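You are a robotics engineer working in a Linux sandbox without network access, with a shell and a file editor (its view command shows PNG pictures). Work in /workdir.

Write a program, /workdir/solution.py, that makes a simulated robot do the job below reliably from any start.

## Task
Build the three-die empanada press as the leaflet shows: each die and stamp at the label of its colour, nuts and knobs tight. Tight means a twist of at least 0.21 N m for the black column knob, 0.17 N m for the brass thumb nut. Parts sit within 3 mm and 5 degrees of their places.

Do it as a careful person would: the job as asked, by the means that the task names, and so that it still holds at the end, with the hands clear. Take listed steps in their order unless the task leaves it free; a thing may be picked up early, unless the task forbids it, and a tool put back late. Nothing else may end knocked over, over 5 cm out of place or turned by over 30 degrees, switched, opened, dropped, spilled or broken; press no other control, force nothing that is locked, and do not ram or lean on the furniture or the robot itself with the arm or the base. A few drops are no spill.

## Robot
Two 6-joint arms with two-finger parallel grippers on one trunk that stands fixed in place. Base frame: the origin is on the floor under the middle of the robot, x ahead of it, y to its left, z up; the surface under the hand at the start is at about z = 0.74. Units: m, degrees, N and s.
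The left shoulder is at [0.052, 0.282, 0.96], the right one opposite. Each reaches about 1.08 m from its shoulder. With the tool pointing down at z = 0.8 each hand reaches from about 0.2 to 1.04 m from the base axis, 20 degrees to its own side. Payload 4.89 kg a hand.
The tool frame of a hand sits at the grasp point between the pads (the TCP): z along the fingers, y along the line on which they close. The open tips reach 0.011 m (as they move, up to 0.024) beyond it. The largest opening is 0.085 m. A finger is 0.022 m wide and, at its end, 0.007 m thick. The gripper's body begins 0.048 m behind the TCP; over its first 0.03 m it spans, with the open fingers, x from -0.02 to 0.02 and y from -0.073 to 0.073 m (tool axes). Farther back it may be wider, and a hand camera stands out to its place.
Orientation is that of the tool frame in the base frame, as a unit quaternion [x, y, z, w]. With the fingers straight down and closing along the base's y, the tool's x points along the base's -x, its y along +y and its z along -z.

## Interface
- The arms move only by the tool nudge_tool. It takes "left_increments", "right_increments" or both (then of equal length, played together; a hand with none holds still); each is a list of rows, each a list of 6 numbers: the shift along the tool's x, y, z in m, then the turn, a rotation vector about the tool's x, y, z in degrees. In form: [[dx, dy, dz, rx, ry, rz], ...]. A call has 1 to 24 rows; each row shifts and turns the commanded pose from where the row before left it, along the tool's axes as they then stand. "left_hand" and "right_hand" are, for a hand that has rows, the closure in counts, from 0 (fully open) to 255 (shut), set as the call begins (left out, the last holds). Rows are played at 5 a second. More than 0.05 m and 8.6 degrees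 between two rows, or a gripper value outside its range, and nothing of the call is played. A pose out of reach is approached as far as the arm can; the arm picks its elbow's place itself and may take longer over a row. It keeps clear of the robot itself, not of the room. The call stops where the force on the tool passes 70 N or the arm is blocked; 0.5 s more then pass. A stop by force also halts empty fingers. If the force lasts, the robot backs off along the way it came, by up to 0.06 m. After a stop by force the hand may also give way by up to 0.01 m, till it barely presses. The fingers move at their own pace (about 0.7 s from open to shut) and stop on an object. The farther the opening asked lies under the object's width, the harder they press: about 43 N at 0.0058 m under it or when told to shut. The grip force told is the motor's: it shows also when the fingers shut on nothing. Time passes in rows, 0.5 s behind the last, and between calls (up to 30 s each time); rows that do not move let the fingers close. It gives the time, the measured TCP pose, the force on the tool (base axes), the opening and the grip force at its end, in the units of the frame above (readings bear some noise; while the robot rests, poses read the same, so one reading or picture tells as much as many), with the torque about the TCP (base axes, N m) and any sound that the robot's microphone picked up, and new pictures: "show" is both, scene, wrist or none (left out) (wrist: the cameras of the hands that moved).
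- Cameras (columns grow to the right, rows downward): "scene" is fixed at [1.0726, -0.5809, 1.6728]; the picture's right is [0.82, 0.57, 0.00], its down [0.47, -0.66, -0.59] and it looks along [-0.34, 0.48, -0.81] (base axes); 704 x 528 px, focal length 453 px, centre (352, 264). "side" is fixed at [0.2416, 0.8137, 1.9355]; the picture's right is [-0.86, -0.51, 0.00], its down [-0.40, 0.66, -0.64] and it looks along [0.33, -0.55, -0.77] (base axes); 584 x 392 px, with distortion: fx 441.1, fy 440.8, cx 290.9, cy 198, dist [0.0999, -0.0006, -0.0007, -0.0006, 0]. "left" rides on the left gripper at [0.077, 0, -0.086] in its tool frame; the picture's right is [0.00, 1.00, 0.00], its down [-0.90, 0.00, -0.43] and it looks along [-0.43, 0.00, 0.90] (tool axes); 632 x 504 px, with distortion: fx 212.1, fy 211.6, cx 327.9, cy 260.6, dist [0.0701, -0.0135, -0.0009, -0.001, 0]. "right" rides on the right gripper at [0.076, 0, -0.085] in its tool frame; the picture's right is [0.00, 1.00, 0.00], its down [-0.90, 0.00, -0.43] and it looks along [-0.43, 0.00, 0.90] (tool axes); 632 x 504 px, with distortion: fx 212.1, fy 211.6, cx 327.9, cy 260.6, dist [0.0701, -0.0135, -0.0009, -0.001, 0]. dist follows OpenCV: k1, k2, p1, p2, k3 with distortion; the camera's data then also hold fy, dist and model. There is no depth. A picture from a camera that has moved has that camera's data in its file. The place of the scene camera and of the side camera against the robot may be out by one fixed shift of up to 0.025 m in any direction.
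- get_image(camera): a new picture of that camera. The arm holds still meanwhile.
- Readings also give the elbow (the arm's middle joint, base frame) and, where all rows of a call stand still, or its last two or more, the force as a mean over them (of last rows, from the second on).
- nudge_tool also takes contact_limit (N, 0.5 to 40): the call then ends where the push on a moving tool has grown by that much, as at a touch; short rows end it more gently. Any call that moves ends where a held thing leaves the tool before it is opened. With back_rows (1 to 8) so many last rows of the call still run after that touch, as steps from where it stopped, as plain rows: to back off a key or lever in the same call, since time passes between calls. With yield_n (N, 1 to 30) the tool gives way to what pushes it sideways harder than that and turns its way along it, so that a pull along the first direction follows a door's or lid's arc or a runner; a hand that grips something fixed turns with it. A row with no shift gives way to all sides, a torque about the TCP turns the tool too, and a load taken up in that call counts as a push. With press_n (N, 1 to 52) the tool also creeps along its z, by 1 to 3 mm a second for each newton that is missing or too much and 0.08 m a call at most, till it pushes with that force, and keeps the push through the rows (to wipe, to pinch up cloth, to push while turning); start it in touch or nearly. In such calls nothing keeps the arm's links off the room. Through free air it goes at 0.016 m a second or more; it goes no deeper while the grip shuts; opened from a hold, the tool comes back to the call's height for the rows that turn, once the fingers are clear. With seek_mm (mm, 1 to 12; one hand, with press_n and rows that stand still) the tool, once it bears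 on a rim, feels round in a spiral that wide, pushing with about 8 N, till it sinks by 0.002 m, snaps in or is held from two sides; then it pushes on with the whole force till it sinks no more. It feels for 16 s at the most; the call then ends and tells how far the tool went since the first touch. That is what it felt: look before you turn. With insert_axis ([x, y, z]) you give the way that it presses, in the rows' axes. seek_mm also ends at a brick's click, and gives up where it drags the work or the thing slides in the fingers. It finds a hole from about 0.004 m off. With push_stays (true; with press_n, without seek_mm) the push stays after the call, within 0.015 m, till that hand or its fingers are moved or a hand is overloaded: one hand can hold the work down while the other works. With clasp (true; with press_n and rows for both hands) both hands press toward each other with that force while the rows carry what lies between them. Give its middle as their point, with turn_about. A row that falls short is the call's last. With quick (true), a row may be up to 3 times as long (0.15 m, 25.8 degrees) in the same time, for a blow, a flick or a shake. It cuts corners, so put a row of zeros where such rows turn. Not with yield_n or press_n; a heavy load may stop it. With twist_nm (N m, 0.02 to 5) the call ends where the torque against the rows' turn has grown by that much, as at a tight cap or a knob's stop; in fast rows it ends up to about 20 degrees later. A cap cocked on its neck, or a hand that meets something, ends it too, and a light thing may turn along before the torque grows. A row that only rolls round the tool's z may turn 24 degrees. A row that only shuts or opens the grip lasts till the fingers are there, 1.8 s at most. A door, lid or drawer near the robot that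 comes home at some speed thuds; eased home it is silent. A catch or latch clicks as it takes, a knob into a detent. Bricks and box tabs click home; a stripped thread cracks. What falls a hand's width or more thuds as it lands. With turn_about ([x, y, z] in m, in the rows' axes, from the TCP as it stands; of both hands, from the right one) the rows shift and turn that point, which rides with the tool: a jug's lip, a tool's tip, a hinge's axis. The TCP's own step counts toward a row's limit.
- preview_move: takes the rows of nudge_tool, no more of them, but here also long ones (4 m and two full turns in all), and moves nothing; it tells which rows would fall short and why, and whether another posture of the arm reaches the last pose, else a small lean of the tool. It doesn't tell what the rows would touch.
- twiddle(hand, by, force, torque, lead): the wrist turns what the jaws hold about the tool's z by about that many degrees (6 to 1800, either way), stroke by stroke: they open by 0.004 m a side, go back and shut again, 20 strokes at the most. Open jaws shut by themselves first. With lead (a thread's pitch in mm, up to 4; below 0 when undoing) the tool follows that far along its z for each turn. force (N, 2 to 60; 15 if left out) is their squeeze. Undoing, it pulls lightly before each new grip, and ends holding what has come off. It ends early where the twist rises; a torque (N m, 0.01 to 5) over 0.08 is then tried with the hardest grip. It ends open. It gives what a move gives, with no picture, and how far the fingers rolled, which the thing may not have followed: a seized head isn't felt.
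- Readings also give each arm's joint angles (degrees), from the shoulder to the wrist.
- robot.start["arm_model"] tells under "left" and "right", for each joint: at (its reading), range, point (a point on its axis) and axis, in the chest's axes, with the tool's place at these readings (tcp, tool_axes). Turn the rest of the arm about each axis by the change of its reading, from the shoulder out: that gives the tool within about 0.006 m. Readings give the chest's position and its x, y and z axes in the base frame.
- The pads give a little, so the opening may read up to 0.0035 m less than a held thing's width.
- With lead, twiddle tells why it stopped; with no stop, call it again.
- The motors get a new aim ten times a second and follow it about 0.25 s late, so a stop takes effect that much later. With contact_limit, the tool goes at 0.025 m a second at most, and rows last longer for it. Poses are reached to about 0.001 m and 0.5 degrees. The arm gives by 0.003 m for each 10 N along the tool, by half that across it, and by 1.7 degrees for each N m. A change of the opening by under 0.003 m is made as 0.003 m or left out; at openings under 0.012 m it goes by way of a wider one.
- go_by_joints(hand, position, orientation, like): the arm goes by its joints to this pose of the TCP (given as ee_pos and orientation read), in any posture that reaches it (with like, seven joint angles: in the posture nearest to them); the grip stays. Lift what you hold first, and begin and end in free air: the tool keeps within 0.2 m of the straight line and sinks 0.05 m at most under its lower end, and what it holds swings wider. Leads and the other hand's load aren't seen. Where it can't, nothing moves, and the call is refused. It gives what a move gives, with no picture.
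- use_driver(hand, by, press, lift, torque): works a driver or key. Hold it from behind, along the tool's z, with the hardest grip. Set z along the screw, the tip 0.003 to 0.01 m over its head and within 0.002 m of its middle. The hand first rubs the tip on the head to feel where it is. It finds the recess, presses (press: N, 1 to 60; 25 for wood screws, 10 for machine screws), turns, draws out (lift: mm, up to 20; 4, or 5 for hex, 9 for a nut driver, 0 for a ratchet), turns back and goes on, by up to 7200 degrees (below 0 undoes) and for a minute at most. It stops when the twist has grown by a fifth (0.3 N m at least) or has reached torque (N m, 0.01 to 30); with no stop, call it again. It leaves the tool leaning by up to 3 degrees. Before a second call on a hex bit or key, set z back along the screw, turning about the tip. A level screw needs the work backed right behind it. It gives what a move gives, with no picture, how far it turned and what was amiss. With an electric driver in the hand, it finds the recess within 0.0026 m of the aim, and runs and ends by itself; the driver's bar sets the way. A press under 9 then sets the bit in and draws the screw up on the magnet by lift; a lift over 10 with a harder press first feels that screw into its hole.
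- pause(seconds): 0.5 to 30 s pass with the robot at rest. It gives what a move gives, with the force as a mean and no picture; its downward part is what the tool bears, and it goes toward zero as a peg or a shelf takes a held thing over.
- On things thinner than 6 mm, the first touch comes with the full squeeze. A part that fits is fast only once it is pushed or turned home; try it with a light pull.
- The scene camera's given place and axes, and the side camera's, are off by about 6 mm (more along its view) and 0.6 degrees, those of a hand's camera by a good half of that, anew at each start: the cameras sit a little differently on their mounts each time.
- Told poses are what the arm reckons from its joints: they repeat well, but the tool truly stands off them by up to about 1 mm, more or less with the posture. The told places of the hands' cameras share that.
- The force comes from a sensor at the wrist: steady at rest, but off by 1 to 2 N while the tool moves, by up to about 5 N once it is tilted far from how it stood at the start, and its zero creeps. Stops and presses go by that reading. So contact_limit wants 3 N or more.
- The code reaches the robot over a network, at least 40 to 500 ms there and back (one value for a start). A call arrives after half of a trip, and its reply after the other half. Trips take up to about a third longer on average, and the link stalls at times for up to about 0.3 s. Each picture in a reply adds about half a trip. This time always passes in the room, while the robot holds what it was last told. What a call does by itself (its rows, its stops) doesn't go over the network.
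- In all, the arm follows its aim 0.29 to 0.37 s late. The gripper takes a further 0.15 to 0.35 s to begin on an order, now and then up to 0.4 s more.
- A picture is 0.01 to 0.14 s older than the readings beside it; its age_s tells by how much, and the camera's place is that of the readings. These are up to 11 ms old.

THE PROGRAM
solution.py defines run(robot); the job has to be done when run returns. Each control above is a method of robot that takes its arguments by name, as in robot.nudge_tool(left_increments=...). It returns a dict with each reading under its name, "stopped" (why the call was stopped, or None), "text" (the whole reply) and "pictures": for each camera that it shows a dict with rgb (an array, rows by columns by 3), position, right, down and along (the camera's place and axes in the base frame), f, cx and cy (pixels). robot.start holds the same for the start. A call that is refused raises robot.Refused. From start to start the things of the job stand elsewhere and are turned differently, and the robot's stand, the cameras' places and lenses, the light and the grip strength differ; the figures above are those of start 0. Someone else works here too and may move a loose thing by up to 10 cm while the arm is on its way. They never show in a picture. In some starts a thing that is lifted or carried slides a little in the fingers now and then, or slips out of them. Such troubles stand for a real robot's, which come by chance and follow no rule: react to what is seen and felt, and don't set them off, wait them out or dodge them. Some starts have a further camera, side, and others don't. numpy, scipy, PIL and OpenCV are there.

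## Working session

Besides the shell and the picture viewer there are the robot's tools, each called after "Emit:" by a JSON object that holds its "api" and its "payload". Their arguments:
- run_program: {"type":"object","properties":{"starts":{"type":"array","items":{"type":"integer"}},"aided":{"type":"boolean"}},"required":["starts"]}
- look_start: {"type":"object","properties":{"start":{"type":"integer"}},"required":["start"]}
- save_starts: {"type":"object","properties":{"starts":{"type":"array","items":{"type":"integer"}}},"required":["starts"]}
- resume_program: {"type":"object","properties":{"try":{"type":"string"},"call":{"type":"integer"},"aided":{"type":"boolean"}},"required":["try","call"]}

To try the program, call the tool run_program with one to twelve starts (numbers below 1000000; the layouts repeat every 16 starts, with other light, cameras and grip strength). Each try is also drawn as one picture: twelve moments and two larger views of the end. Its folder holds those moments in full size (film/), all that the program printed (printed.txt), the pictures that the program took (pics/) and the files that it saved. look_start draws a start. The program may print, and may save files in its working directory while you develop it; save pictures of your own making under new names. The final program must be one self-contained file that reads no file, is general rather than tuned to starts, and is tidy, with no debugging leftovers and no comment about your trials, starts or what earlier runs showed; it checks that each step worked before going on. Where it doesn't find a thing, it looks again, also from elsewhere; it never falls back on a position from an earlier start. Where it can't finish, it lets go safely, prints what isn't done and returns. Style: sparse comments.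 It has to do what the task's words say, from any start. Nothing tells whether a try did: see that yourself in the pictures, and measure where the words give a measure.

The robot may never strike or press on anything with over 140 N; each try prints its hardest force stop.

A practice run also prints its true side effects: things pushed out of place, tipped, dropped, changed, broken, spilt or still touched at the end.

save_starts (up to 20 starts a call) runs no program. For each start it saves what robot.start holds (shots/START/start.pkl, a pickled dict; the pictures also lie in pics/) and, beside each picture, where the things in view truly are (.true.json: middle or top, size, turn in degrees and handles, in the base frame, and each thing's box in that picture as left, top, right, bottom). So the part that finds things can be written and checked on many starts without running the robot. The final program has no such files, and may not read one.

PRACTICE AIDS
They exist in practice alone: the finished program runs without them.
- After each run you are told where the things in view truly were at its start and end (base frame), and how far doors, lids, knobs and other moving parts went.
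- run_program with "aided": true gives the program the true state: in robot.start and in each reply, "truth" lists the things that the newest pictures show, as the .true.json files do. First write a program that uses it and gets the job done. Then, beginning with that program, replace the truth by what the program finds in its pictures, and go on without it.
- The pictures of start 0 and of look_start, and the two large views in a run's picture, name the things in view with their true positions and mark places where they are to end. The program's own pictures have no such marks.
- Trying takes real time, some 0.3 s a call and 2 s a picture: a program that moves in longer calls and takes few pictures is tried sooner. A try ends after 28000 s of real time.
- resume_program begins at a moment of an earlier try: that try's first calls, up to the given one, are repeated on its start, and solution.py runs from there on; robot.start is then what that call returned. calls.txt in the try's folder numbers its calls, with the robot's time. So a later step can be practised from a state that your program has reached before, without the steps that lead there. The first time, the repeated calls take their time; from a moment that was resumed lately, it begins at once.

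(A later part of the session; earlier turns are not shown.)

```bash
cd /workdir && cat src/f_job.py
```

```text
# ---------------------------------------------------------------- handling parts

class Handler:
    """Looks for parts, takes them and puts them into their seats."""

    def __init__(self, robot):
        self.link = Link(robot)
        self.arms = [Arm(self.link, 'left'), Arm(self.link, 'right')]
        self.room = Room(self.arms)
        self.handled = None

    def note(self, *words):
        pass

    def partner(self, arm):
        return self.arms[arm is self.arms[0]]

    def go(self, arm, goal, opening=None, alone=True, **options):
        """Moves to a pose by a free way; the last stretch is felt for where it passes close to something."""
        room = self.room
        if alone:
            self.park(self.partner(arm))
        arm.trim()
        path = self.route(arm, goal, max(arm.opening, opening or 0))
        width, load = arm.opening if opening is None else opening, room.load(arm.held, arm.in_hand)
        close = []
        while len(path) > 1 and room.free(arm, path[-1], width, room.others(), 8 * MM, 8 * MM, load) is None:
            close.insert(0, path.pop())
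        if not close:
            return arm.move(path, opening=opening, quick=not arm.held, **options)
        arm.move(path, opening=opening, quick=not arm.held)
        return arm.move(close, contact_limit=9, **options)

    def route(self, arm, goal, opening):
        """A free way to the goal; if there is no direct one, the hand is drawn in towards the shoulder first."""
        for start in self.room.departures(arm, opening):
            first, last = (arm.drawn_in(T, 0.12, 0.05) for T in (start, goal))
            detours = [[], [first], [last], [first, last]]
            if not arm.held and not arm.flipped:
                detours += [[self.resting(arm)], [first, self.resting(arm), last]]
            for detour in detours:
                stops = [start, *detour, goal]
                legs = [self.room.way(arm, a, b, opening, arm.held, arm.in_hand) for a, b in zip(stops, stops[1:])]
                if all(legs):
                    return sum(legs, [] if start is arm.aim else [start])
        raise Failed(f'no free way for the {arm.name} arm')

    def resting(self, arm):
        q = joints_for(arm.side, pose([0.47, 0.68 * arm.side, 1.08], tool_axes(40 * arm.side, 10, 0)))
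        q[6] = np.clip(arm.read('joint angles')[6], -165, 165)
        return arm_at(arm.side, q)[0]

    def park(self, arm):
        if not arm.parked:
            self.go(arm, self.resting(arm), alone=False)
            arm.parked = True

    def look_from(self, arm, point, heading, lean, spin, **options):
        """A view from about this pose, or None where the arm cannot get there."""
        for back, swing in itertools.product((0, 0.03), (0, 10, 20, -10, 30, -20)):
            T = pose(np.array(point) - [back, 0, 0], tool_axes(heading + swing * arm.side, lean, spin))
            if arm.reaches(T) and self.room.free(arm, T, WIDE, self.room.others(), 0.015, 0.022) is not None:
                return self.go(arm, T, WIDE if arm.opening < 0.08 else None, look=True, **options)
        return None

    def look_around(self, centre, size):
        options = [(*self.room.viewpoints(arm, centre, size), arm) for arm in self.arms]
        poses, _, arm = max(options, key=lambda o: o[1] - 0.3 * o[2].parked)
        views = []
        for T in poses:
            with contextlib.suppress(Failed):
                views.append(self.go(arm, T, WIDE if arm.opening < 0.08 else None, look=True))
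        return views

    # ------------------------------------------------------------ survey

    def survey(self):
        room, views = self.room, {arm: [] for arm in self.arms}
        room.table, room.base, room.parts, room.leaflets = TABLE_Z + 0.055, None, [], []
        for arm in self.arms:
            arm.mount[:] = 0

        def look(arm, *where, **options):
            view = self.look_from(arm, *where, **options)
            if view:
                views[arm].append(view)

        def all_views():
            return [view for arm in self.arms for view in views[arm]]

        for x, lean in ((0.72, 12), (0.8, 25)):
            for arm, y in itertools.product(self.arms, (0.2, 0.48)):
                look(arm, [x, 0.03 + y * arm.side, 1.0], 0, lean, 0, alone=False)
                arm.parked = True
            found = find_base(all_views(), TABLE_Z)
            if found:
                break
        else:
            raise Failed('the base of the press is not in sight')
        base, room.flavours = found
        room.base = Part('base', base, fitted=True)
        room.leaflets = [Part('leaflet', base @ pose([x, 0.08, 0]) @ SIDEWAYS) for x in (-0.12, 0.12)]
        facing = yaw_of(base) + 90
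        for arm in self.arms:
            for across, back, z, heading, lean, spin in (
                    (0.06, 0.07, 0.14, 0, 25, 0), (0.11, 0.04, 0.16, 0, 20, -90), (0.08, 0.11, 0.105, 10, 45, 180),
                    (-0.04, 0.12, 0.105, -8, 45, 180)):
                look(arm, apply(base, [-across * arm.side, -back, z]), facing + heading * arm.side, lean,
                     spin * arm.side)
            near = Plane(views[arm][2:], base[2, 3] + SHAPES['base'].top, base[:2, 3] - 0.2, base[:2, 3] + 0.2)
            room.base.T = rough = calibrate(views[arm], find_labels(near, base)[1], room.flavours, 5 * MM)
            spots = apply(rough, [[x * arm.side, -0.018, SHAPES['base'].top] for x in STATIONS[1::-1]])
            felt = shifted(rough, UP * self.touch(arm, spots, 6 * MM))
            self.note('rough', rough[:3, 3] / MM, (felt - rough)[2, 3] / MM)
            for y in (0.2, 0.46):
                look(arm, [base[0, 3] - 0.27, 0.03 + y * arm.side, 0.97], 15 * arm.side, 25, 180)
            arm.parked = True
            arm.frames['base'] = calibrate(views[arm], felt, room.flavours, 0)
            self.note('cal', arm.name, arm.frames['base'][:3, 3] / MM, yaw_of(arm.frames['base']),
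                      arm.mount[:3] / MM, np.degrees(arm.mount[3:]))
        a, b = (arm.frames['base'] for arm in self.arms)
        room.base.T = between(a, b, 1, 90)[0]
        room.base.T[:3, 3] = (a + b)[:3, 3] / 2
        room.table = room.base.T[2, 3]
        room.mark_bench(*find_bench(all_views(), room.base.T))
        room.parts = detect(STOCK, all_views(), room.table, room.others())
        for x, y in ((0.62, 0.33), (0.82, 0.42), (0.66, 0.08), (0.62, 0.55)):
            missing = self.missing()
            if not missing:
                break
            self.note('missing', missing)
            for arm in self.arms:
                look(arm, [x, 0.03 + y * arm.side, 0.93], 10 * arm.side, 35, 180)
            room.parts += detect(missing, all_views(), room.table, room.others())
        for arm in self.arms:
            arm.parked = False

    def missing(self):
        left = {kind: count - sum(p.kind == kind for p in self.room.parts) for kind, count in STOCK.items()}
        return {kind: count for kind, count in left.items() if count}

    # ------------------------------------------------------------ keeping track

    def still_there(self, part, views, reaches=(7, 4, 2.5, 1.5)):
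        """Updates the pose of a loose part. Returns whether it lies about where it was."""
        T, share, count = fit(part.shape, part.T, views, lying_freely(part), self.room.others(part), reaches)
        self.note('refit', part, (T - part.T)[:2, 3] / MM, wrap(yaw_of(T) - yaw_of(part.T)), share, count)
        close = apart(T, part.T) < 5 * MM and abs(wrap(yaw_of(T) - yaw_of(part.T))) < 6
        if close:
            usual = {'spring': 0.35, 'bar': 0.55, 'platen': 0.55}.get(part.kind, 0.45)
            part.lost = share < (0.2 if part.faint else usual)
        else:
            part.lost = share < 0.55 or (share < 0.75 and not could_be(part.kind, tint_of(part.shape, T, views)))
        stayed = close and not part.lost
        part.squared &= stayed
        if not part.lost:
            part.T = T
        return stayed

    def neighbours_stayed(self, part, view):
        """Whether the loose parts around this one are still where the plan took them to be."""
        stayed = True
        for other in self.room.others(part):
            if other.fitted or other.lost or apart(other.T, part.T) > 0.17 + other.shape.radius / 2:
                continue
            points = apply(other.T, np.vstack([other.shape.face, other.shape.corners]))
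            if view.shows(points, self.room.others(other)).mean() < 0.85:
                continue
            share = fit(other.shape, other.T, [view], leeway((3, 3, 0), (0, 0, 2 * bool(other.shape.period))),
                        self.room.others(other))[1]
            if share < 0.36:
                self.note('neighbour', other, share)
                stayed = False
                with contextlib.suppress(Failed):
                    self.find_again(other)
        return stayed

    def read_shank(self, part):
        """Finds how the square shank under a stamp's head is turned."""
        arm = self.arms[int(part.T[1, 3] < 0)]
        views = [self.look_from(arm, part.T[:3, 3] + 0.062 * UP, heading * arm.side, 35, 0)
                 for heading in (-40, -12, 16)]
        views = [view for view in views if view]
        if not views or not self.still_there(part, views) and part.lost:
            return
        spread = leeway((0.4, 0.4, 0.4), (0, 0, 8))
        fits = [fit(SHAPES['shank'], part.T @ pose(R=rz(a)), views, spread, self.room.others(part), (2.5, 1.5, 1.5))
                for a in range(0, 90, 9)]
        T = pose(part.T[:3, 3], max(fits, key=lambda f: f[1])[0][:3, :3])
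        T, share, count = fit(SHAPES['shank'], T, views, spread, self.room.others(part), (1.5, 1.5, 1.5))
        self.note('shank', part, wrap(yaw_of(T), 90), share, count)
        part.T, part.squared = pose(part.T[:3, 3], T[:3, :3]), share > 0.35

    def find_again(self, part, seat=None):
        """Looks for a part that is not where it was, first nearby and then all over the table."""
        part.lost, part.squared = True, False
        search, best = Search(part, self.room, seat), (0.9, None, None)
        for near, guesses, views in self.closer_looks(part, search):
            merit, T = search.identify(views, near, guesses)
            self.note('identify', part, near / MM, len(views), merit, *(() if T is None else (T[:3, 3] / MM, tilt_of(T))))
            if merit > best[0]:
                best = merit, T, views
            if merit > 1.12:
                break
        _, T, views = best
        if T is None:
            raise Failed(f'the {part} is not in sight')
        part.faint = np.linalg.norm(apply(T, part.shape.centre) - part.centre) < 4 * MM
        part.T, part.lost = T, False
        if tilt_of(T) < 6 and part.corners[:, 2].min() < self.room.table + 4 * MM:
            level = pose(np.r_[part.centre[:2], self.room.table], rz(yaw_of(T)))
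            if part.corners[:, 2].max() < self.room.table + part.shape.height + 4 * MM:
                part.T = fit(part.shape, level, views, lying_freely(Part(part.kind, level)), search.known)[0]

    def closer_looks(self, part, search):
        """Follows up one lead after another. Gives its spot, its likely poses and views from all round it."""
        last, views, tried = part.centre[:2], [], []
        sides = sorted(self.arms, key=lambda a: -a.side * last[1])
        nearby = [(sides[0], np.clip(last[0] - 0.16, 0.55, 0.82), last[1] + dy) for dy in (0, 0.13, -0.13)]
        far = [(arm, x, 0.03 + y * arm.side) for arm in sides
               for x, y in ((0.6, 0.12), (0.6, 0.48), (0.85, 0.42), (0.85, 0.12))]
        for stands, low, high in ((nearby, last - 0.25, last + 0.25), (far, BENCH_LOW, BENCH_HIGH)):
            for arm, x, y in stands:
                with contextlib.suppress(Failed):
                    views += filter(None, [self.look_from(arm, [x, y, 0.96], 10 * arm.side, 25, 180)])
            for near, guesses in search.leads(list(views), low, high) if views else ():
                if all(np.linalg.norm(near - spot) > 0.015 for spot in tried):
                    tried.append(near)
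                    close = self.look_around(near, part.shape.radius / 2 if part.shape.radius > 0.06 else 0)
                    views += close[::2]
                    if len(close) > 1:
                        yield near, guesses, close

    def check_hold(self, arm, view):
        """Measures how the part sits in the fingers. Returns whether that is about as it was taken to."""
        part = arm.held
        T = view.tool @ arm.in_hand
        closing = view.tool[:3, 1]
        axes = rz(math.degrees(math.atan2(closing[1], closing[0])) - 90)
        twist = {'pad': 3, 'platen': 2}.get(part.kind, 0.3 if part.shape.period else 0)
        spread = leeway((3, 0.4, 1.5), (0.5, 2, twist))
        seen, share, count = fit(part.shape, T, [view], spread, close=True, axes=axes)
        first = share
        if share < 0.56:
            pads = apply(view.tool, UP * (tip_reach(arm.opening) - 8 * MM))
            tilts = (0, -5, 5, -11, 11) if part.shape.period else (0,)
            turns = {'pad': (0, -8, 8), 'platen': np.arange(-18, 19, 1.5)}.get(part.kind, (0,))
            for x, tilt, turn in itertools.product((0, -4, 4, -8, 8) if len(turns) < 4 else (0,), tilts, turns):
                seed = moved(T, leeway((x, 0, 0), (0, tilt, turn)), pads, axes)
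                other = fit(part.shape, seed, [view], spread, close=True, axes=axes)
                if other[1] > max(share, first + 0.15) and other[2] > 0.6 * count:
                    seen, share = other[:2]
        self.note('hold', part, (seen - T)[:3, 3] @ axes / MM, np.degrees(rotvec((seen @ inverse(T))[:3, :3])) @ axes,
                  first, share, count)
        if share < 0.35 and count > 12:
            raise Failed(f'the {part} does not sit in the fingers as it should')
        if share < 0.45:
            return True
        if tilt_of(seen) < 2.5:
            seen = turned(seen, rz(yaw_of(seen)) @ seen[:3, :3].T, apply(seen, part.shape.centre))
        arm.in_hand = inverse(view.tool) @ seen
        return np.linalg.norm(apply(seen, part.shape.corners) - apply(T, part.shape.corners), axis=1).max() < 5 * MM

    # ------------------------------------------------------------ taking and leaving

    def take(self, part, seat):
        """Brings the part into a hand that can reach the seat. Returns that arm and the part's target pose;
        there is no arm where the part has fallen into its seat."""
        for arm in self.arms:
            if arm.held:
                self.put_aside(arm)
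        if self.handled and self.handled.lost and self.handled is not part:
            with contextlib.suppress(Failed):
                self.find_again(self.handled)
        for _ in range(14):
            self.handled = part
            if part.lost:
                self.find_again(part, seat)
            if seat.holds(part.T):
                return None, seat.T
            ready = not self.room.astray(part)
            if ready and part.kind == 'stamp' and not part.squared:
                self.read_shank(part)
                ready = part.squared
            if part.lost:
                continue
            plan = self.room.plan(part, seat) if ready else None
            if plan is None:
                self.set_right(part)
                continue
            grip, target, direct = plan
            self.note('plan', part, grip.family, grip.heading, 'direct' if direct else target[:2, 3])
            if self.pick(part, grip):
                if direct:
                    return grip.arm, target
                self.set_down(grip.arm, target)
        raise Failed(f'the {part} could not be taken')

    def set_right(self, part):
        """One step towards having the part upright on bare table: it is moved, or else a loose part in the way."""
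        neighbours = [p for p in self.room.others(part) if not p.fitted and clash(p, part, 0.045)]
        for one in [part] + sorted(neighbours, key=lambda p: -depth_in([p], [part.centre])):
            plan = self.room.righting(one)
            if plan:
                grip, T = plan
                self.note('right', one, tilt_of(one.T), grip.arm.name, grip.cost, 180 - tilt_of(one.T @ grip.G), T[:3, 3] / MM, tilt_of(T))
                if self.pick(one, grip):
                    self.set_down(grip.arm, T)
                    one.lost = True
                if one.lost and one is not part:
                    self.find_again(one)
                return
        raise Failed(f'no hand gets at the {part} as it lies')

    def pick(self, part, grip):
        """Grasps the part, unless a last look shows that it or a neighbour has moved."""
        self.handled, T = part, self.viewpoint(part, grip)
        roomy = self.room.free(grip.arm, T, WIDE, self.room.others(), 5 * MM) is not None
        view = self.go(grip.arm, T, WIDE if roomy else grip.opening, look=True)
        if self.still_there(part, [view]) and self.neighbours_stayed(part, view):
            self.grasp(part, grip)
        return grip.arm.held is part

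    def viewpoint(self, part, grip):
        """A pose over the grip, stood up where the camera would otherwise see the part from the side."""
        T = shifted(part.T @ grip.G, UP * 0.045)
        if T[2, 0] < -0.1:
            upright = T @ pose(R=ry(-math.degrees(math.asin(T[2, 0]))))
            if self.room.free(grip.arm, upright, WIDE, self.room.others(), 0.01) is not None:
                return upright
        return T

    def grasp(self, part, grip):
        arm, goal = grip.arm, part.T @ grip.G
        top = part.corners[:, 2].max()
        ready = shifted(goal, UP * np.clip(top - goal[2, 3] + 0.032, 0.012, 0.04))
        arm.move([shifted(goal, UP * 0.045), ready], opening=grip.opening)
        if arm.feel(arm.trimmed(goal), 6, 4.5 * MM) and arm.tool[2, 3] > goal[2, 3] + 3 * MM:
            arm.move([shifted(goal, UP * 0.05)])
            raise Failed(f'the fingers met something above the {part}')
        arm.move([], opening=SHUT)
        self.note('grasp', part, (arm.tool - goal)[:3, 3] / MM, arm.opening / MM, arm.read('finger_force'))
        if not -4 * MM < arm.opening - grip.width < 2.5 * MM or arm.opening < 2 * MM:
            arm.move([shifted(goal, UP * 0.05)], opening=grip.opening)
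            raise Failed(f'the fingers missed the {part}')
        arm.held, arm.held_width, arm.in_hand = part, arm.opening, inverse(arm.tool) @ part.T
        arm.in_hand[1, 3], part.turned, part.faint = inverse(grip.G)[1, 3], 0.0, False

    def let_go(self, arm, rise=0.04, **options):
        part, arm.held = arm.held, None
        part.T = arm.tool @ arm.in_hand
        return arm.move(between(arm.aim, shifted(arm.aim, UP * rise), 0.015, 8),
                        opening=min(WIDE, arm.held_width + 10 * MM), **options)

    def set_down(self, arm, T):
        part, goal = arm.held, T @ inverse(arm.in_hand)
        self.go(arm, shifted(goal, UP * 0.016))
        arm.feel(shifted(goal, -UP * 2 * MM), 4, 2 * MM)
        self.let_go(arm)
        part.squared = False
        if tilt_of(T) < 1:
            part.T = pose(np.r_[part.T[:2, 3], self.room.table], rz(yaw_of(part.T)))

    def put_aside(self, arm):
        """Stands the held part on the nearest free spot of the table, or lets go as low over it as the hand can."""
        room, part, now = self.room, arm.held, arm.tool @ arm.in_hand
        grip = Grip(arm, inverse(arm.in_hand), arm.held_width, 0)
        spots = [T for T in room.vacant(now[:2, 3]) if room.has_room(part, T, 0.03, 'collar')]
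        swings = (0, 25, -25, 60, -60, 120, -120)
        for lift, spot, swing in itertools.product((0, 0.012, 0.04, 0.09), spots[:300:2], swings):
            T = spot @ pose(UP * lift, rz(yaw_of(now) + swing))
            if arm.reaches(T @ grip.G) and room.has_room(part, T) and any(room.rated([grip], T, part, 8 * MM, 3 * MM)):
                if room.carries(part, grip, now, T):
                    return self.set_down(arm, T)
        raise Failed(f'there is no spot for the {part}')

    def locate_platen(self, arm, views, doubt):
        """Measures where the platen, which has play on its columns, sits as this arm reckons it."""
        platen = next(p for p in self.room.parts if p.kind == 'platen')
        T = arm.frames.get('platen', arm.frames['base']) @ pose(UP * PLATEN_Z)
        others = self.room.others(platen)
        if arm.held:
            others.append(Part(arm.held.kind, views[0].tool @ arm.in_hand))
        seen, share, count = fit(platen.shape, T, views, leeway((doubt, doubt, doubt / 3), (0, 0, doubt / 3)), others,
                                 (2.5, 1.5, 1.5))
        self.note('platen', arm.name, (seen - T)[:3, 3] / MM, wrap(yaw_of(seen) - yaw_of(T)), share, count)
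        arm.frames['platen'] = (seen if share > 0.5 and count > 40 else T) @ pose(-UP * PLATEN_Z)

    def reckoned(self, arm, seat, planned):
        """A planned pose in a seat, as this arm reckons it."""
        return arm.frames[seat.support] @ inverse(self.room.base.T) @ planned

    def insert(self, arm, seat, planned):
        """Lowers the held part into its seat."""
        part, target = arm.held, functools.partial(self.reckoned, arm, seat, planned)

        def above(height):
            return shifted(target() @ inverse(arm.in_hand), UP * height)

        for search in (4, 7):
            view = self.go(arm, above(seat.entry + 12 * MM), look=not arm.flipped)
            for _ in range(3):
                if not view or self.check_hold(arm, view):
                    break
                if self.room.free(arm, above(seat.release + 2 * MM), arm.opening, self.room.others(), 0) is None:
                    raise Failed(f'the {part} has slid too far in the fingers')
                view = arm.move(between(arm.aim, above(seat.entry + 12 * MM), 3 * MM, 1), look=True)
            if view and seat.support == 'platen':
                self.locate_platen(arm, [view], 0.5)
            arm.move([arm.trimmed(above(seat.entry + 5 * MM))], contact_limit=9)
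            if apart(arm.tool, arm.aim) > 0.35 * MM:
                arm.move([arm.trimmed(above(seat.entry + 3 * MM), 0.7)])
            arm.trim(0.5)
            if self.sink(arm, seat, target(), search) < seat.sure:
                return
            arm.move([above(seat.entry + 12 * MM)])
        raise Failed(f'the {part} did not go in')

    def sink(self, arm, seat, target, search):
        """Goes down, and feels for the way in where the part stands on a rim. Returns the gap that is left."""
        def gap():
            return (arm.tool @ arm.in_hand - target)[2, 3]

        before, seeks = 1.0, 0
        while gap() > seat.release + seat.slack and seeks < 2:
            sinking, before = gap() < before - 1.5 * MM, gap()
            if sinking and not seat.entry - 1.5 * MM < before < seat.entry + MM:
                goal = shifted(arm.aim, -UP * (before - (seat.release or -1.5 * MM)))
                arm.feel(goal, 5, (4 if before > 0.025 else 2) * MM)
                self.note('down', gap() / MM, (arm.tool @ arm.in_hand - target)[:2, 3] / MM, arm.force)
            else:
                arm.play([], rest=2, press_n=8, seek_mm=search, insert_axis=arm.down_axis())
                self.note('seek', gap() / MM, (arm.tool @ arm.in_hand - target)[:2, 3] / MM, arm.force)
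                seeks += 1
        return gap()

    def sits(self, part, target, view):
        """Whether the picture shows the part at the target."""
        spread = leeway((2, 2, 3), (3, 3, 3 if part.shape.period else 0))
        T, share, count = fit(part.shape, target, [view], spread, self.room.others(part))
        self.note('inspect', part, (T - target)[:3, 3] / MM, tilt_of(T), wrap(yaw_of(T) - yaw_of(target)), share, count)
        return share > 0.45 and apart(T, target) < 4.5 * MM and tilt_of(T) < 5

    def confirm(self, arm, part, target, view=None):
        """Makes sure that a part sits in its place, looking from elsewhere too."""
        if view and self.sits(part, target, view):
            return
        for swing in (20, -20):
            view = self.look_from(arm, target[:3, 3] + UP * (part.shape.height + 0.05),
                                  yaw_of(self.room.base.T) + 90 + swing, 45, 180)
            if view and self.sits(part, target, view):
                return
        raise Failed(f'the {part} is not in its place')

    def touch(self, arm, points, doubt=3 * MM, force=4):
        """Presses on one of the points with the shut finger tips. Returns how far above it they came to rest."""
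        options, depth = [], doubt + force * 0.9 * MM
        for point, swing, (lean, spin, cost) in itertools.product(points, range(-60, 61, 10), STANCES):
            goal = pads_at(point, swing, lean, spin, SHUT)
            q = arm.joints(shifted(goal, -UP * depth))
            if q is not None and q[3] > 15:
                strain = max(0, 35 - q[3]) / 15 + np.abs(q - arm.read('joint angles')).max() / 60
                options.append((cost + strain, goal))
        for _, goal in sorted(options, key=lambda o: o[0]):
            if self.room.free(arm, shifted(goal, UP * 0.01), SHUT, self.room.others(), 7.5 * MM, -1) is not None:
                break
        else:
            raise Failed('the finger tips cannot get to the spot')
        self.go(arm, shifted(goal, UP * (doubt + 8 * MM)), SHUT)
        if not arm.feel(shifted(goal, -UP * depth), force, 2 * MM, rest=1):
            arm.move([shifted(goal, UP * 0.03)])
            raise Failed('the finger tips felt nothing')
        height = arm.tool[2, 3] - goal[2, 3]
        self.note('touch', height / MM, arm.force)
        arm.move([shifted(goal, UP * 0.03)])
        return height
```

```bash
cd /workdir && cat src/f_more.py
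```

```text
# ---------------------------------------------------------------- turning knobs and nuts

class Strokes:
    """One hand that turns a knob or a nut clockwise, lets go, and goes back for the next stroke."""

    def __init__(self, part, T, grips, travel, pitch):
        self.part, self.T, self.travel, self.run_down = part, T, travel, 360 * travel / pitch
        self.arm, self.grip, self.span = grips[0].arm, grips[0], 8.0 * (len(grips) - 1)
        self.marks = np.linspace(0, self.span, math.ceil(self.span / 20) + 1)
        self.zero = np.zeros(len(self.marks))

    def at(self, angle, further=0.0):
        sunk = self.travel * min(1.0, (self.part.turned + further) / self.run_down)
        return shifted(spun(self.T @ self.grip.G, -angle, self.T[:3, 3]), -UP * sunk)

    def angle(self):
        return self.span / 2 - wrap(yaw_of(self.arm.tool @ inverse(self.at(0))) + self.span / 2)

    def twist(self):
        arm = self.arm
        moment = arm.read('moment') + np.cross(arm.tool[:3, 3] - self.T[:3, 3], arm.read('wrist_force'))
        return moment[2] - np.interp(self.angle(), self.marks, self.zero)

    def take_zero(self):
        """The sensor's zero shifts with the posture, so it is read along the stroke with the fingers open."""
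        readings = []
        for angle in self.marks[::-1]:
            self.arm.move([self.at(angle)], rest=1)
            readings.insert(0, self.twist())
        self.zero = np.array(readings)

    def go_back(self):
        angle = self.angle()
        self.part.turned += angle
        self.arm.move([self.at(a) for a in np.r_[np.arange(angle, 0, -16)[1:], 0]], opening=self.grip.opening,
                      quick=True, rest=1)
        self.arm.trim()
        self.zero += 0.5 * self.twist()

    def turn(self, needed):
        """One stroke. Returns whether it met resistance."""
        rise = (self.zero - np.minimum.accumulate(self.zero)).max()
        stopped = self.arm.play([self.at(a, a) for a in np.arange(8, self.span + 1, 8)], opening=SHUT,
                                twist_nm=0.85 * needed + rise)
        self.note('turn', self.part.turned, self.angle(), self.twist(), self.arm.opening / MM, bool(stopped))
        if abs(self.arm.opening - self.grip.width) > 5 * MM:
            self.part.fitted = False
            raise Failed(f'the {self.part} is not between the fingers')
        return bool(stopped) or self.twist() > 0.8 * needed

    def tighten(self, needed):
        """Turns in small steps, reading the twist at rest. Returns 2 where it got far above the needed one,
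        1 where it got above it and the fingers then slipped round the corners, as weak ones do, or else 0."""
        shares = [0.0]
        for angle in np.arange(3, min(self.span, 70), 3):
            self.arm.play([self.at(angle)], opening=SHUT if angle == 3 else None, rest=1)
            shares.append(self.twist() / needed)
            if shares[-1] > 2.4 or min(shares[-2:]) > 1.9 or angle > 20 and max(shares) < 0.6:
                break
        self.note('creep', self.part.turned, np.round(np.array(shares) * needed, 2), self.arm.opening / MM)
        twice, slump = np.sort(shares)[-2], (np.maximum.accumulate(shares) - shares).max()
        return 2 if shares[-1] > 2.4 or twice > 1.8 else int(twice > 1.2 and slump > 1.3)

    def run(self, needed):
        """Goes on until the part has proved tight in grip after grip, or has had far more turns than it needs."""
        proof = 0
        for _ in range(math.ceil((max(0, self.run_down - self.part.turned) + 900) / self.span) + 8):
            if not proof:
                resisted = self.turn(needed)
                self.go_back()
                if self.part.turned < self.run_down * (0.7 if resisted else 1.05):
                    continue
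            more = self.tighten(needed)
            proof = proof + more if more else 0
            if proof >= 3:
                return True
            self.go_back()
        return False


class Fitter(Handler):
    """Also turns knobs and nuts, and passes the bar from hand to hand."""

    def screw(self, part, seat, travel, pitch, needed):
        """Runs a knob or a nut down its thread and tightens it."""
        grips = self.room.stroke(part, shifted(seat.T, -UP * travel))
        arm = grips[0].arm
        T = arm.frames[seat.support] @ seat.local
        strokes = Strokes(part, T, grips, travel, pitch)
        strokes.note = self.note
        self.go(arm, shifted(strokes.at(strokes.span), UP * 0.03), strokes.grip.opening)
        arm.feel(arm.trimmed(strokes.at(strokes.span)), 6)
        strokes.take_zero()
        self.note('stroke', arm.name, strokes.span, strokes.grip.G[2, 2], np.round(strokes.zero, 2))
        try:
            tight = strokes.run(needed)
        finally:
            arm.move([shifted(arm.aim, UP * 0.04)], opening=strokes.grip.opening)
        if not tight:
            raise Failed(f'the {part} did not come tight')
        part.T, T = shifted(seat.T, -UP * travel), shifted(T, -UP * travel)
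        if self.touch(arm, apply(T, [UP * part.shape.height]), 7 * MM) > 2.5 * MM:
            raise Failed(f'the {part} has not gone all the way down')

    # ------------------------------------------------------------ from hand to hand

    def level_grip(self, arm, seat):
        """A level grip on the faces of the bar, for a press too far away to reach from above."""
        options = []
        for swing in (0, 12, -12, 24, -24):
            G = pose([0, 8 * MM, 5 * MM], tool_axes(90 + swing, 90, -90 * arm.side))
            G = G @ pose(-UP * tip_reach(10 * MM))
            q = [joints_for(arm.side, shifted(seat.T @ G, UP * z), True) for z in (0.01, 0.06)]
            if all(j is not None and j[3] > 20 for j in q):
                options.append((abs(swing) / 24 + abs(q[0][5] + 90) / 30, G))
        return min(options, key=lambda o: o[0], default=None)

    def hand_over(self, part, seat):
        """Has one hand pick the bar up by its end and give it to the other one, whose wrist is turned over."""
        room = self.room
        takers = [(arm, self.level_grip(arm, seat)) for arm in self.arms]
        takers = sorted((t for t in takers if t[1]), key=lambda t: t[1][0] + t[0].side * part.T[1, 3] / 0.1)
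        if not takers:
            raise Failed(f'no hand reaches the place of the {part}')
        taker, (_, G) = takers[0]
        giver = self.partner(taker)
        meeting = Seat(room, part.kind, 'base', (0, 0, 0), 0, 0, period=180,
                       grips=[((-60 * giver.side, 0), 1.5, 24, (90 - 90 * giver.side,), 0)])
        meeting.arms = [giver]
        meeting.T = pose([min(0.8, room.base.T[0, 3] - 0.17), 0, room.table + 0.125], room.base.T[:3, :3])
        _, T = self.take(part, meeting)
        for _ in range(2):
            self.check_hold(giver, self.go(giver, T @ inverse(giver.in_hand), look=True))
        giver.move([giver.trimmed(T @ inverse(giver.in_hand))])
        between_arms = taker.frames['base'] @ inverse(giver.frames['base'])
        goal = between_arms @ meeting.T @ G
        taker.change_wrist(self.level_rest(taker), True)
        room.block_with(giver)
        self.go(taker, goal @ pose(-0.06 * UP), 0.035, alone=False)
        room.blocker = None
        if taker.feel(taker.trimmed(goal), 5, 5 * MM):
            raise Failed(f'the fingers met the {part} in passing it over')
        taker.move([], opening=SHUT)
        self.note('taken', taker.opening / MM, taker.force, giver.force)
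        if not 6 * MM < taker.opening < 12.5 * MM:
            raise Failed(f'the fingers missed the {part}')
        giver.held = None
        taker.held, taker.held_width, taker.in_hand = part, taker.opening, inverse(G)
        view = giver.move([shifted(giver.aim, UP * 0.06)], opening=0.05, look=True)
        T = inverse(between_arms) @ taker.tool @ taker.in_hand
        seen, share, count = fit(part.shape, T, [view], leeway((3, 3, 1), (0, 0, 3)), reaches=(6, 3, 1.5, 1.5))
        self.note('passed', (seen - T)[:3, 3] / MM, wrap(yaw_of(seen) - yaw_of(T)), share, count)
        if share > 0.45:
            taker.in_hand = inverse(taker.tool) @ between_arms @ shifted(seen, UP * (T - seen)[2, 3])
        room.block_with(taker)
        self.park(giver)
        room.blocker = None
        return taker

    def level_rest(self, arm):
        return pose([0.7, 0.42 * arm.side, 1.04], tool_axes(0, 90, -90 * arm.side))

    def right_wrist(self, arm):
        """Turns a wrist back that has been turned over."""
        if arm.flipped:
            self.go(arm, self.level_rest(arm), alone=False)
            arm.change_wrist(pose([0.62, 0.45 * arm.side, 1.05], tool_axes(0, 20, 0)), False)
```

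```bash
cd /workdir && cat src/c_x_strays.py
```

```text
# ---------------------------------------------------------------- finding a part that may lie any way up

# What the prisms of a part look like, where that is not its flavour's colour.
LOOKS = {'collar': ['orange'], 'nut': ['yellow', 'yellow'], 'bar': ['blue'], 'pad': ['white'], 'spring': ['dark'],
         'knob': ['dark', 'yellow'], 'platen': ['white'], 'base': ['teal']}
# The tilts at which a part comes to rest on a level top.
RESTS = {'knob': (0, 47.5, 90, 180), 'nut': (0, 50, 90, 180), 'stamp': (0, 74, 180), 'die': (0, 90, 180)}
REVERSIBLE = ('spring', 'collar', 'pad', 'bar')


def ramp(value, none, full):
    return np.clip((value - none) / (full - none), 0, 1)


def looks(part):
    return [part.colour] if part.colour else LOOKS.get(part.kind, [])


def likeness(tint, look):
    light, vivid = tint[..., 0], np.hypot(tint[..., 1], tint[..., 2])
    if look == 'white':
        return ramp(vivid, 0.32, 0.24) * ramp(tint[..., 1] + tint[..., 2], 0.06, 0.13) * ramp(light, -0.75, -0.5)
    if look == 'dark':
        return ramp(light, -0.3, -0.6) * ramp(vivid, 0.36, 0.26) * ramp(tint[..., 1], -0.12, -0.04)
    if look == 'blue':
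        return ramp(hue_off(tint, look), 60, 40) * ramp(vivid, 0.1, 0.2)
    return ramp(hue_off(tint, look), 26, 17) * ramp(vivid, 0.2, 0.4)


def grown(mask, pixels):
    return cv2.dilate(np.float32(mask), np.ones((2 * pixels + 1,) * 2, np.uint8))


def depth_in(parts, points):
    return -min(prism.distance(apply(inverse(p.T), points)).min() for p in parts for prism in p.shape.prisms)


def canonical(kind, T):
    """The same pose with a reversible part the right way up, and a round one's y axis level."""
    shape = SHAPES[kind]
    if kind in REVERSIBLE and T[2, 2] < 0:
        T = T @ pose(UP * shape.height, ry(180))
    if not shape.period:
        T = pose(T[:3, 3], rz(math.degrees(math.atan2(T[1, 2], T[0, 2]))) @ ry(tilt_of(T)))
    return T


def attitudes(kind):
    """Orientations to try for a part: those in which it rests on a level top, and some in which it leans."""
    shape = SHAPES[kind]
    if not shape.period:
        return np.array([rz(yaw) @ ry(tilt) for tilt in {25, 60, *RESTS.get(kind, (0, 90))}
                         for yaw in (range(0, 360, 20) if tilt % 180 else [0])])
    faces = [np.eye(3), rx(90), rx(-90), ry(90), rx(30), rx(-30), ry(25), ry(-25)] + [rx(180)] * (kind == 'die')
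    return np.array([rz(yaw) @ face for face in faces for yaw in np.arange(0, shape.period, 0.5 / shape.radius)])


class Evidence:
    """What one view says about a part: which pixels look like it, and which of them the known parts explain."""

    def __init__(self, view, part, known, room):
        self.view, tint = view, view.tint(view.image)
        self.likes = {look: np.float32(likeness(tint, look)) for look in looks(part)}
        self.like = self.likes[looks(part)[0]]
        if part.kind == 'spring':
            disc = cv2.getStructuringElement(cv2.MORPH_ELLIPSE, (11, 11))
            self.like[:] = cv2.morphologyEx(self.like, cv2.MORPH_CLOSE, disc)
        if part.kind == 'knob':
            self.likes['yellow'] *= cv2.blur(self.like, (31, 31)) > 0.2
            self.like = np.maximum(self.like, grown(self.likes['yellow'], 1))
        self.range, alike = np.full(view.free.shape, np.inf, np.float32), np.zeros(view.free.shape, bool)
        own = looks(part)[0]
        for other in known:
            for prism, look in itertools.zip_longest(other.shape.prisms, looks(other)):
                depth = view.depth(prism, other.T)
                same = look == own or look is None and (other.kind == 'leaflet' or own in ('dark', 'white'))
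                alike[depth < self.range] = same
                self.range = np.minimum(self.range, depth)
        for label, flavour in zip(LABELS, room.flavours):
            if flavour == own:
                alike |= view.depth(Prism(label / MM, 18, 19), room.base.T) < self.range
        off_table = np.isinf(np.minimum(self.range, view.depth(Prism(room.bench / MM, -1, 0), pose(UP * room.table))))
        self.telling = view.free * (1 - 0.8 * grown(alike | off_table, 2) * (self.like > 0.3))

    def at(self, points):
        """How much an image of points looks like the part, and what weight that has."""
        q = cv2.transform(np.float32(points), np.float32(inverse(self.view.camera)[:3]))
        uv = self.view.pixels(q)
        in_front = np.linalg.norm(q, axis=-1) < sample(np.minimum(self.range, 9), uv) + 3 * MM
        return sample(self.like, uv), sample(self.telling, uv) * in_front

    def overlap(self, part, T):
        """For each of the part's looks: the areas that its picture at this pose shares with, and covers with, it."""
        depths = np.array([self.view.depth(prism, T) for prism in part.shape.prisms])
        nearest = depths.min(0)
        covered = self.range < np.minimum(nearest, nearest.min() + 0.02) - 3 * MM
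        around = grown(np.isfinite(nearest), 5) * self.telling * ~covered
        areas = []
        for look, like in self.likes.items():
            mask = np.any([np.isfinite(d) & (d == nearest) for d, own in zip(depths, looks(part)) if own == look], 0)
            areas.append([(np.minimum(like, mask) * around).sum(), (np.maximum(like, mask) * around).sum()])
        return np.array(areas)


class Search:
    """Looks for one part among the known ones, by its colour and its edges in several views at once."""

    def __init__(self, part, room, seat):
        self.part, self.room, self.seat, self.known = part, room, seat, room.others(part)
        self.shape, self.evidence = WHOLE.get(part.kind, part.shape), {}

    def study(self, views):
        for view in views:
            if view not in self.evidence:
                self.evidence[view] = Evidence(view, self.part, self.known, self.room)
        return [self.evidence[view] for view in views]

    def agreement(self, views, points):
        """How well the views agree that the points lie in the part."""
        likes, weights = np.array([evidence.at(points) for evidence in self.study(views)]).swapaxes(0, 1)
        total = weights.sum(0)
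        return ((likes * weights).sum(0) / (total + 0.15)) ** 3 * ramp(total, 1.0, 1.6)

    def leads(self, views, low, high):
        """Spots that are worth a closer look, each with poses that the part may have there."""
        part = self.part
        for other in detect({part.kind: STOCK[part.kind]}, views, self.room.table, self.known, low, high):
            if other.colour == part.colour:
                yield other.centre, [other.T]
        if self.seat and apart(part.T, self.seat.T) < 0.03:
            yield apply(self.seat.T, part.shape.centre), []
        if part.kind != 'platen':
            yield from ((point, []) for point in self.spots(views, low, high, 3))
        yield np.r_[part.centre[:2], self.room.table + 0.03], []

    def spots(self, views, low, high, count):
        """Where the part may be, best first."""
        cell, found = 3 * MM, []
        xs, ys = (np.arange(a, b, cell) for a, b in zip(low, high))
        for z in np.arange(6, 125, 7) * MM:
            points = np.stack(np.broadcast_arrays(xs[None], ys[:, None], self.room.table + z), -1)
            agreed = self.agreement(views, points)
            merit = cv2.GaussianBlur(agreed, (0, 0), 5.5 * MM / cell)
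            merit -= 0.8 * cv2.GaussianBlur(agreed, (0, 0), (min(self.shape.radius, 0.04) + 0.016) / cell)
            peaks = (merit >= grown(merit, 2)) & (merit > 0.1)
            found += zip(merit[peaks] - 0.5 * z, points[peaks])
        chosen = []
        for _, point in sorted(found, key=lambda f: -f[0]):
            if len(chosen) < count and all(np.linalg.norm(point - c) > 0.025 + self.shape.radius for c in chosen):
                if inside(self.room.bench, point) > -0.01 and depth_in(self.known, [point]) < 3 * MM:
                    chosen.append(point)
        return chosen

    def level_seeds(self, views, near):
        """Poses around those at which the top face, laid level at some height, matches best."""
        shape, places = self.shape, []
        for z in self.room.table + np.arange(0, 0.11, 0.008):
            plane = Plane(views, z + shape.top, near[:2] - 0.26, near[:2] + 0.26)
            gate = np.linalg.norm(np.indices(plane.seen.shape) * Plane.CELL - 0.26, axis=0) < 0.07
            places += [(merit, pose([x, y, z], rz(yaw))) for x, y, yaw, merit in plane.match(shape, gate, 1)]
        tilts = [np.eye(3), rx(15), rx(-15), *map(ry, (4, -4, 9, -9))]
        return [T @ pose(R=tilt @ rz(turn)) for _, T in sorted(places, key=lambda p: -p[0])[:5]
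                for tilt in tilts for turn in (0, 180)]

    def seeds(self, views, near):
        """Poses in which the part fills the space that the views leave for it."""
        shape, table, skin = self.shape, self.room.table, self.part.shape.skin
        cell, reach = 1.5 * MM + shape.radius / 60, shape.radius * (2 if shape.period else 1) + shape.height / 2 + 0.015
        low = np.r_[near[:2] - reach, max(table, near[2] - 0.05)]
        grid = np.stack(np.meshgrid(*map(np.arange, low, near + [reach, reach, 0.05], [cell] * 3), indexing='ij'), -1)
        hull = self.agreement(views, grid.reshape(len(grid), -1, 3)).reshape(grid.shape[:3])
        smooth = gaussian_filter(hull, 6 * MM / cell)
        for other in self.known:
            if depth_in([other], [near]) > -1.5 * reach:
                points = apply(inverse(other.T), grid.reshape(-1, 3))
                hull.flat[np.any([prism.distance(points) < 0 for prism in other.shape.prisms], 0)] = -1
        signs, middle = np.repeat([1 / len(skin), -0.6 / len(skin)], len(skin)), skin[:, :3].mean(0)
        probes = np.vstack([skin[:, :3] - 2 * MM * skin[:, 3:], skin[:, :3] + 3 * MM * skin[:, 3:]]) - middle

        def merit(R, p):
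            at = np.einsum('nij,mj->nmi', R, probes) + p[:, None]
            values = map_coordinates(hull, ((at - low) / cell).reshape(-1, 3).T, order=1).reshape(at.shape[:2])
            values[:, len(skin):].clip(0, None, values[:, len(skin):])
            return values @ signs - 30 * np.maximum(table - (R[:, 2] @ (shape.corners - middle).T).min(1) - p[:, 2], 0)

        patches = label_patches(smooth > 0.55 * smooth.max())[0]
        core = patches == patches.flat[(smooth * np.exp(-((grid - near) ** 2).sum(-1) / reach ** 2)).argmax()]
        R = attitudes(self.part.kind)
        p = np.tile(grid[core].mean(0), (len(R), 1))
        dice, values = np.random.default_rng(0), merit(R, p)
        for spread in np.geomspace(1, 0.12, 60):
            turns = Rotation.from_rotvec(dice.normal(0, spread * min(0.03, MM / shape.radius), p.shape))
            other = turns.as_matrix() @ R, p + dice.normal(0, 3 * MM * spread, p.shape)
            trial = merit(*other)
            better = trial > values
            R[better], p[better], values[better] = other[0][better], other[1][better], trial[better]
        best = np.argsort(-values)[:12 if shape.radius > 0.02 or self.part.kind == 'spring' else 40]
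        return [canonical(self.part.kind, pose(p[k] - R[k] @ middle, R[k])) for k in best]

    def rate(self, views, T, share):
        if self.part.kind == 'platen':
            return 2 * share
        both, either = sum(evidence.overlap(self.part, T) for evidence in self.study(views)).T
        doubt = 0.02 * either.sum()
        overlap = (both + doubt * (np.arange(len(both)) > 0)) / (either + doubt + 1)
        points = apply(T, self.shape.edges[:, :3])
        sunk = max(self.room.table - points[:, 2].min(), depth_in(self.known, points))
        unsupported = 0 if self.seat and self.seat.holds(T) else ramp(abs(sunk), 2 * MM, 6 * MM)
        resting = min(abs(tilt_of(T) - tilt) for tilt in RESTS.get(self.part.kind, (0, 90))) < 6
        return share + overlap.mean() + 0.1 * resting - 0.2 * unsupported

    def identify(self, views, near, guesses):
        """The merit of the pose that fits best near a spot, and that pose."""
        kind, shape = self.part.kind, self.shape
        if self.seat and np.linalg.norm(self.seat.T[:2, 3] - near[:2]) < 0.03:
            guesses = [*guesses, self.seat.T, shifted(self.seat.T, UP * 6 * MM)]
        seeds = [*guesses, *(self.level_seeds if kind == 'platen' else self.seeds)(views, near)]
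        if kind == 'stamp':
            seeds += [T @ pose(R=rz(a)) for T in seeds if abs(T[2, 2]) > 0.9 for a in (30, 60)]
        if kind == 'die':
            seeds += [T @ turned(pose(), R(180), shape.centre) for T in seeds[:len(guesses) + 3] for R in (rx, ry, rz)]
        if kind == 'bar':
            seeds = [T @ pose([x, 0, 0]) for T in seeds[:len(guesses) + 2] for x in np.arange(-60, 61, 6) * MM]
        spread, axes, starts = leeway((3, 3, 3), (8, 8, 8)), [0, 2] if shape.period else [2], []
        rough = [fit(shape, T, views, spread, self.known, (5, 3)) for T in seeds]
        for T, _, _ in sorted(rough, key=lambda f: -f[1]):
            if len(starts) < 8 and all(np.abs(T - other)[:3, axes].max() > 0.15 for other in starts):
                starts.append(T)
        fits = [fit(shape, T, views, spread, self.known, (3, 2, 1.5)) for T in starts]
        return max(((self.rate(views, T, share), canonical(kind, T)) for T, share, _ in fits),
                   key=lambda r: r[0], default=(0, None))
```

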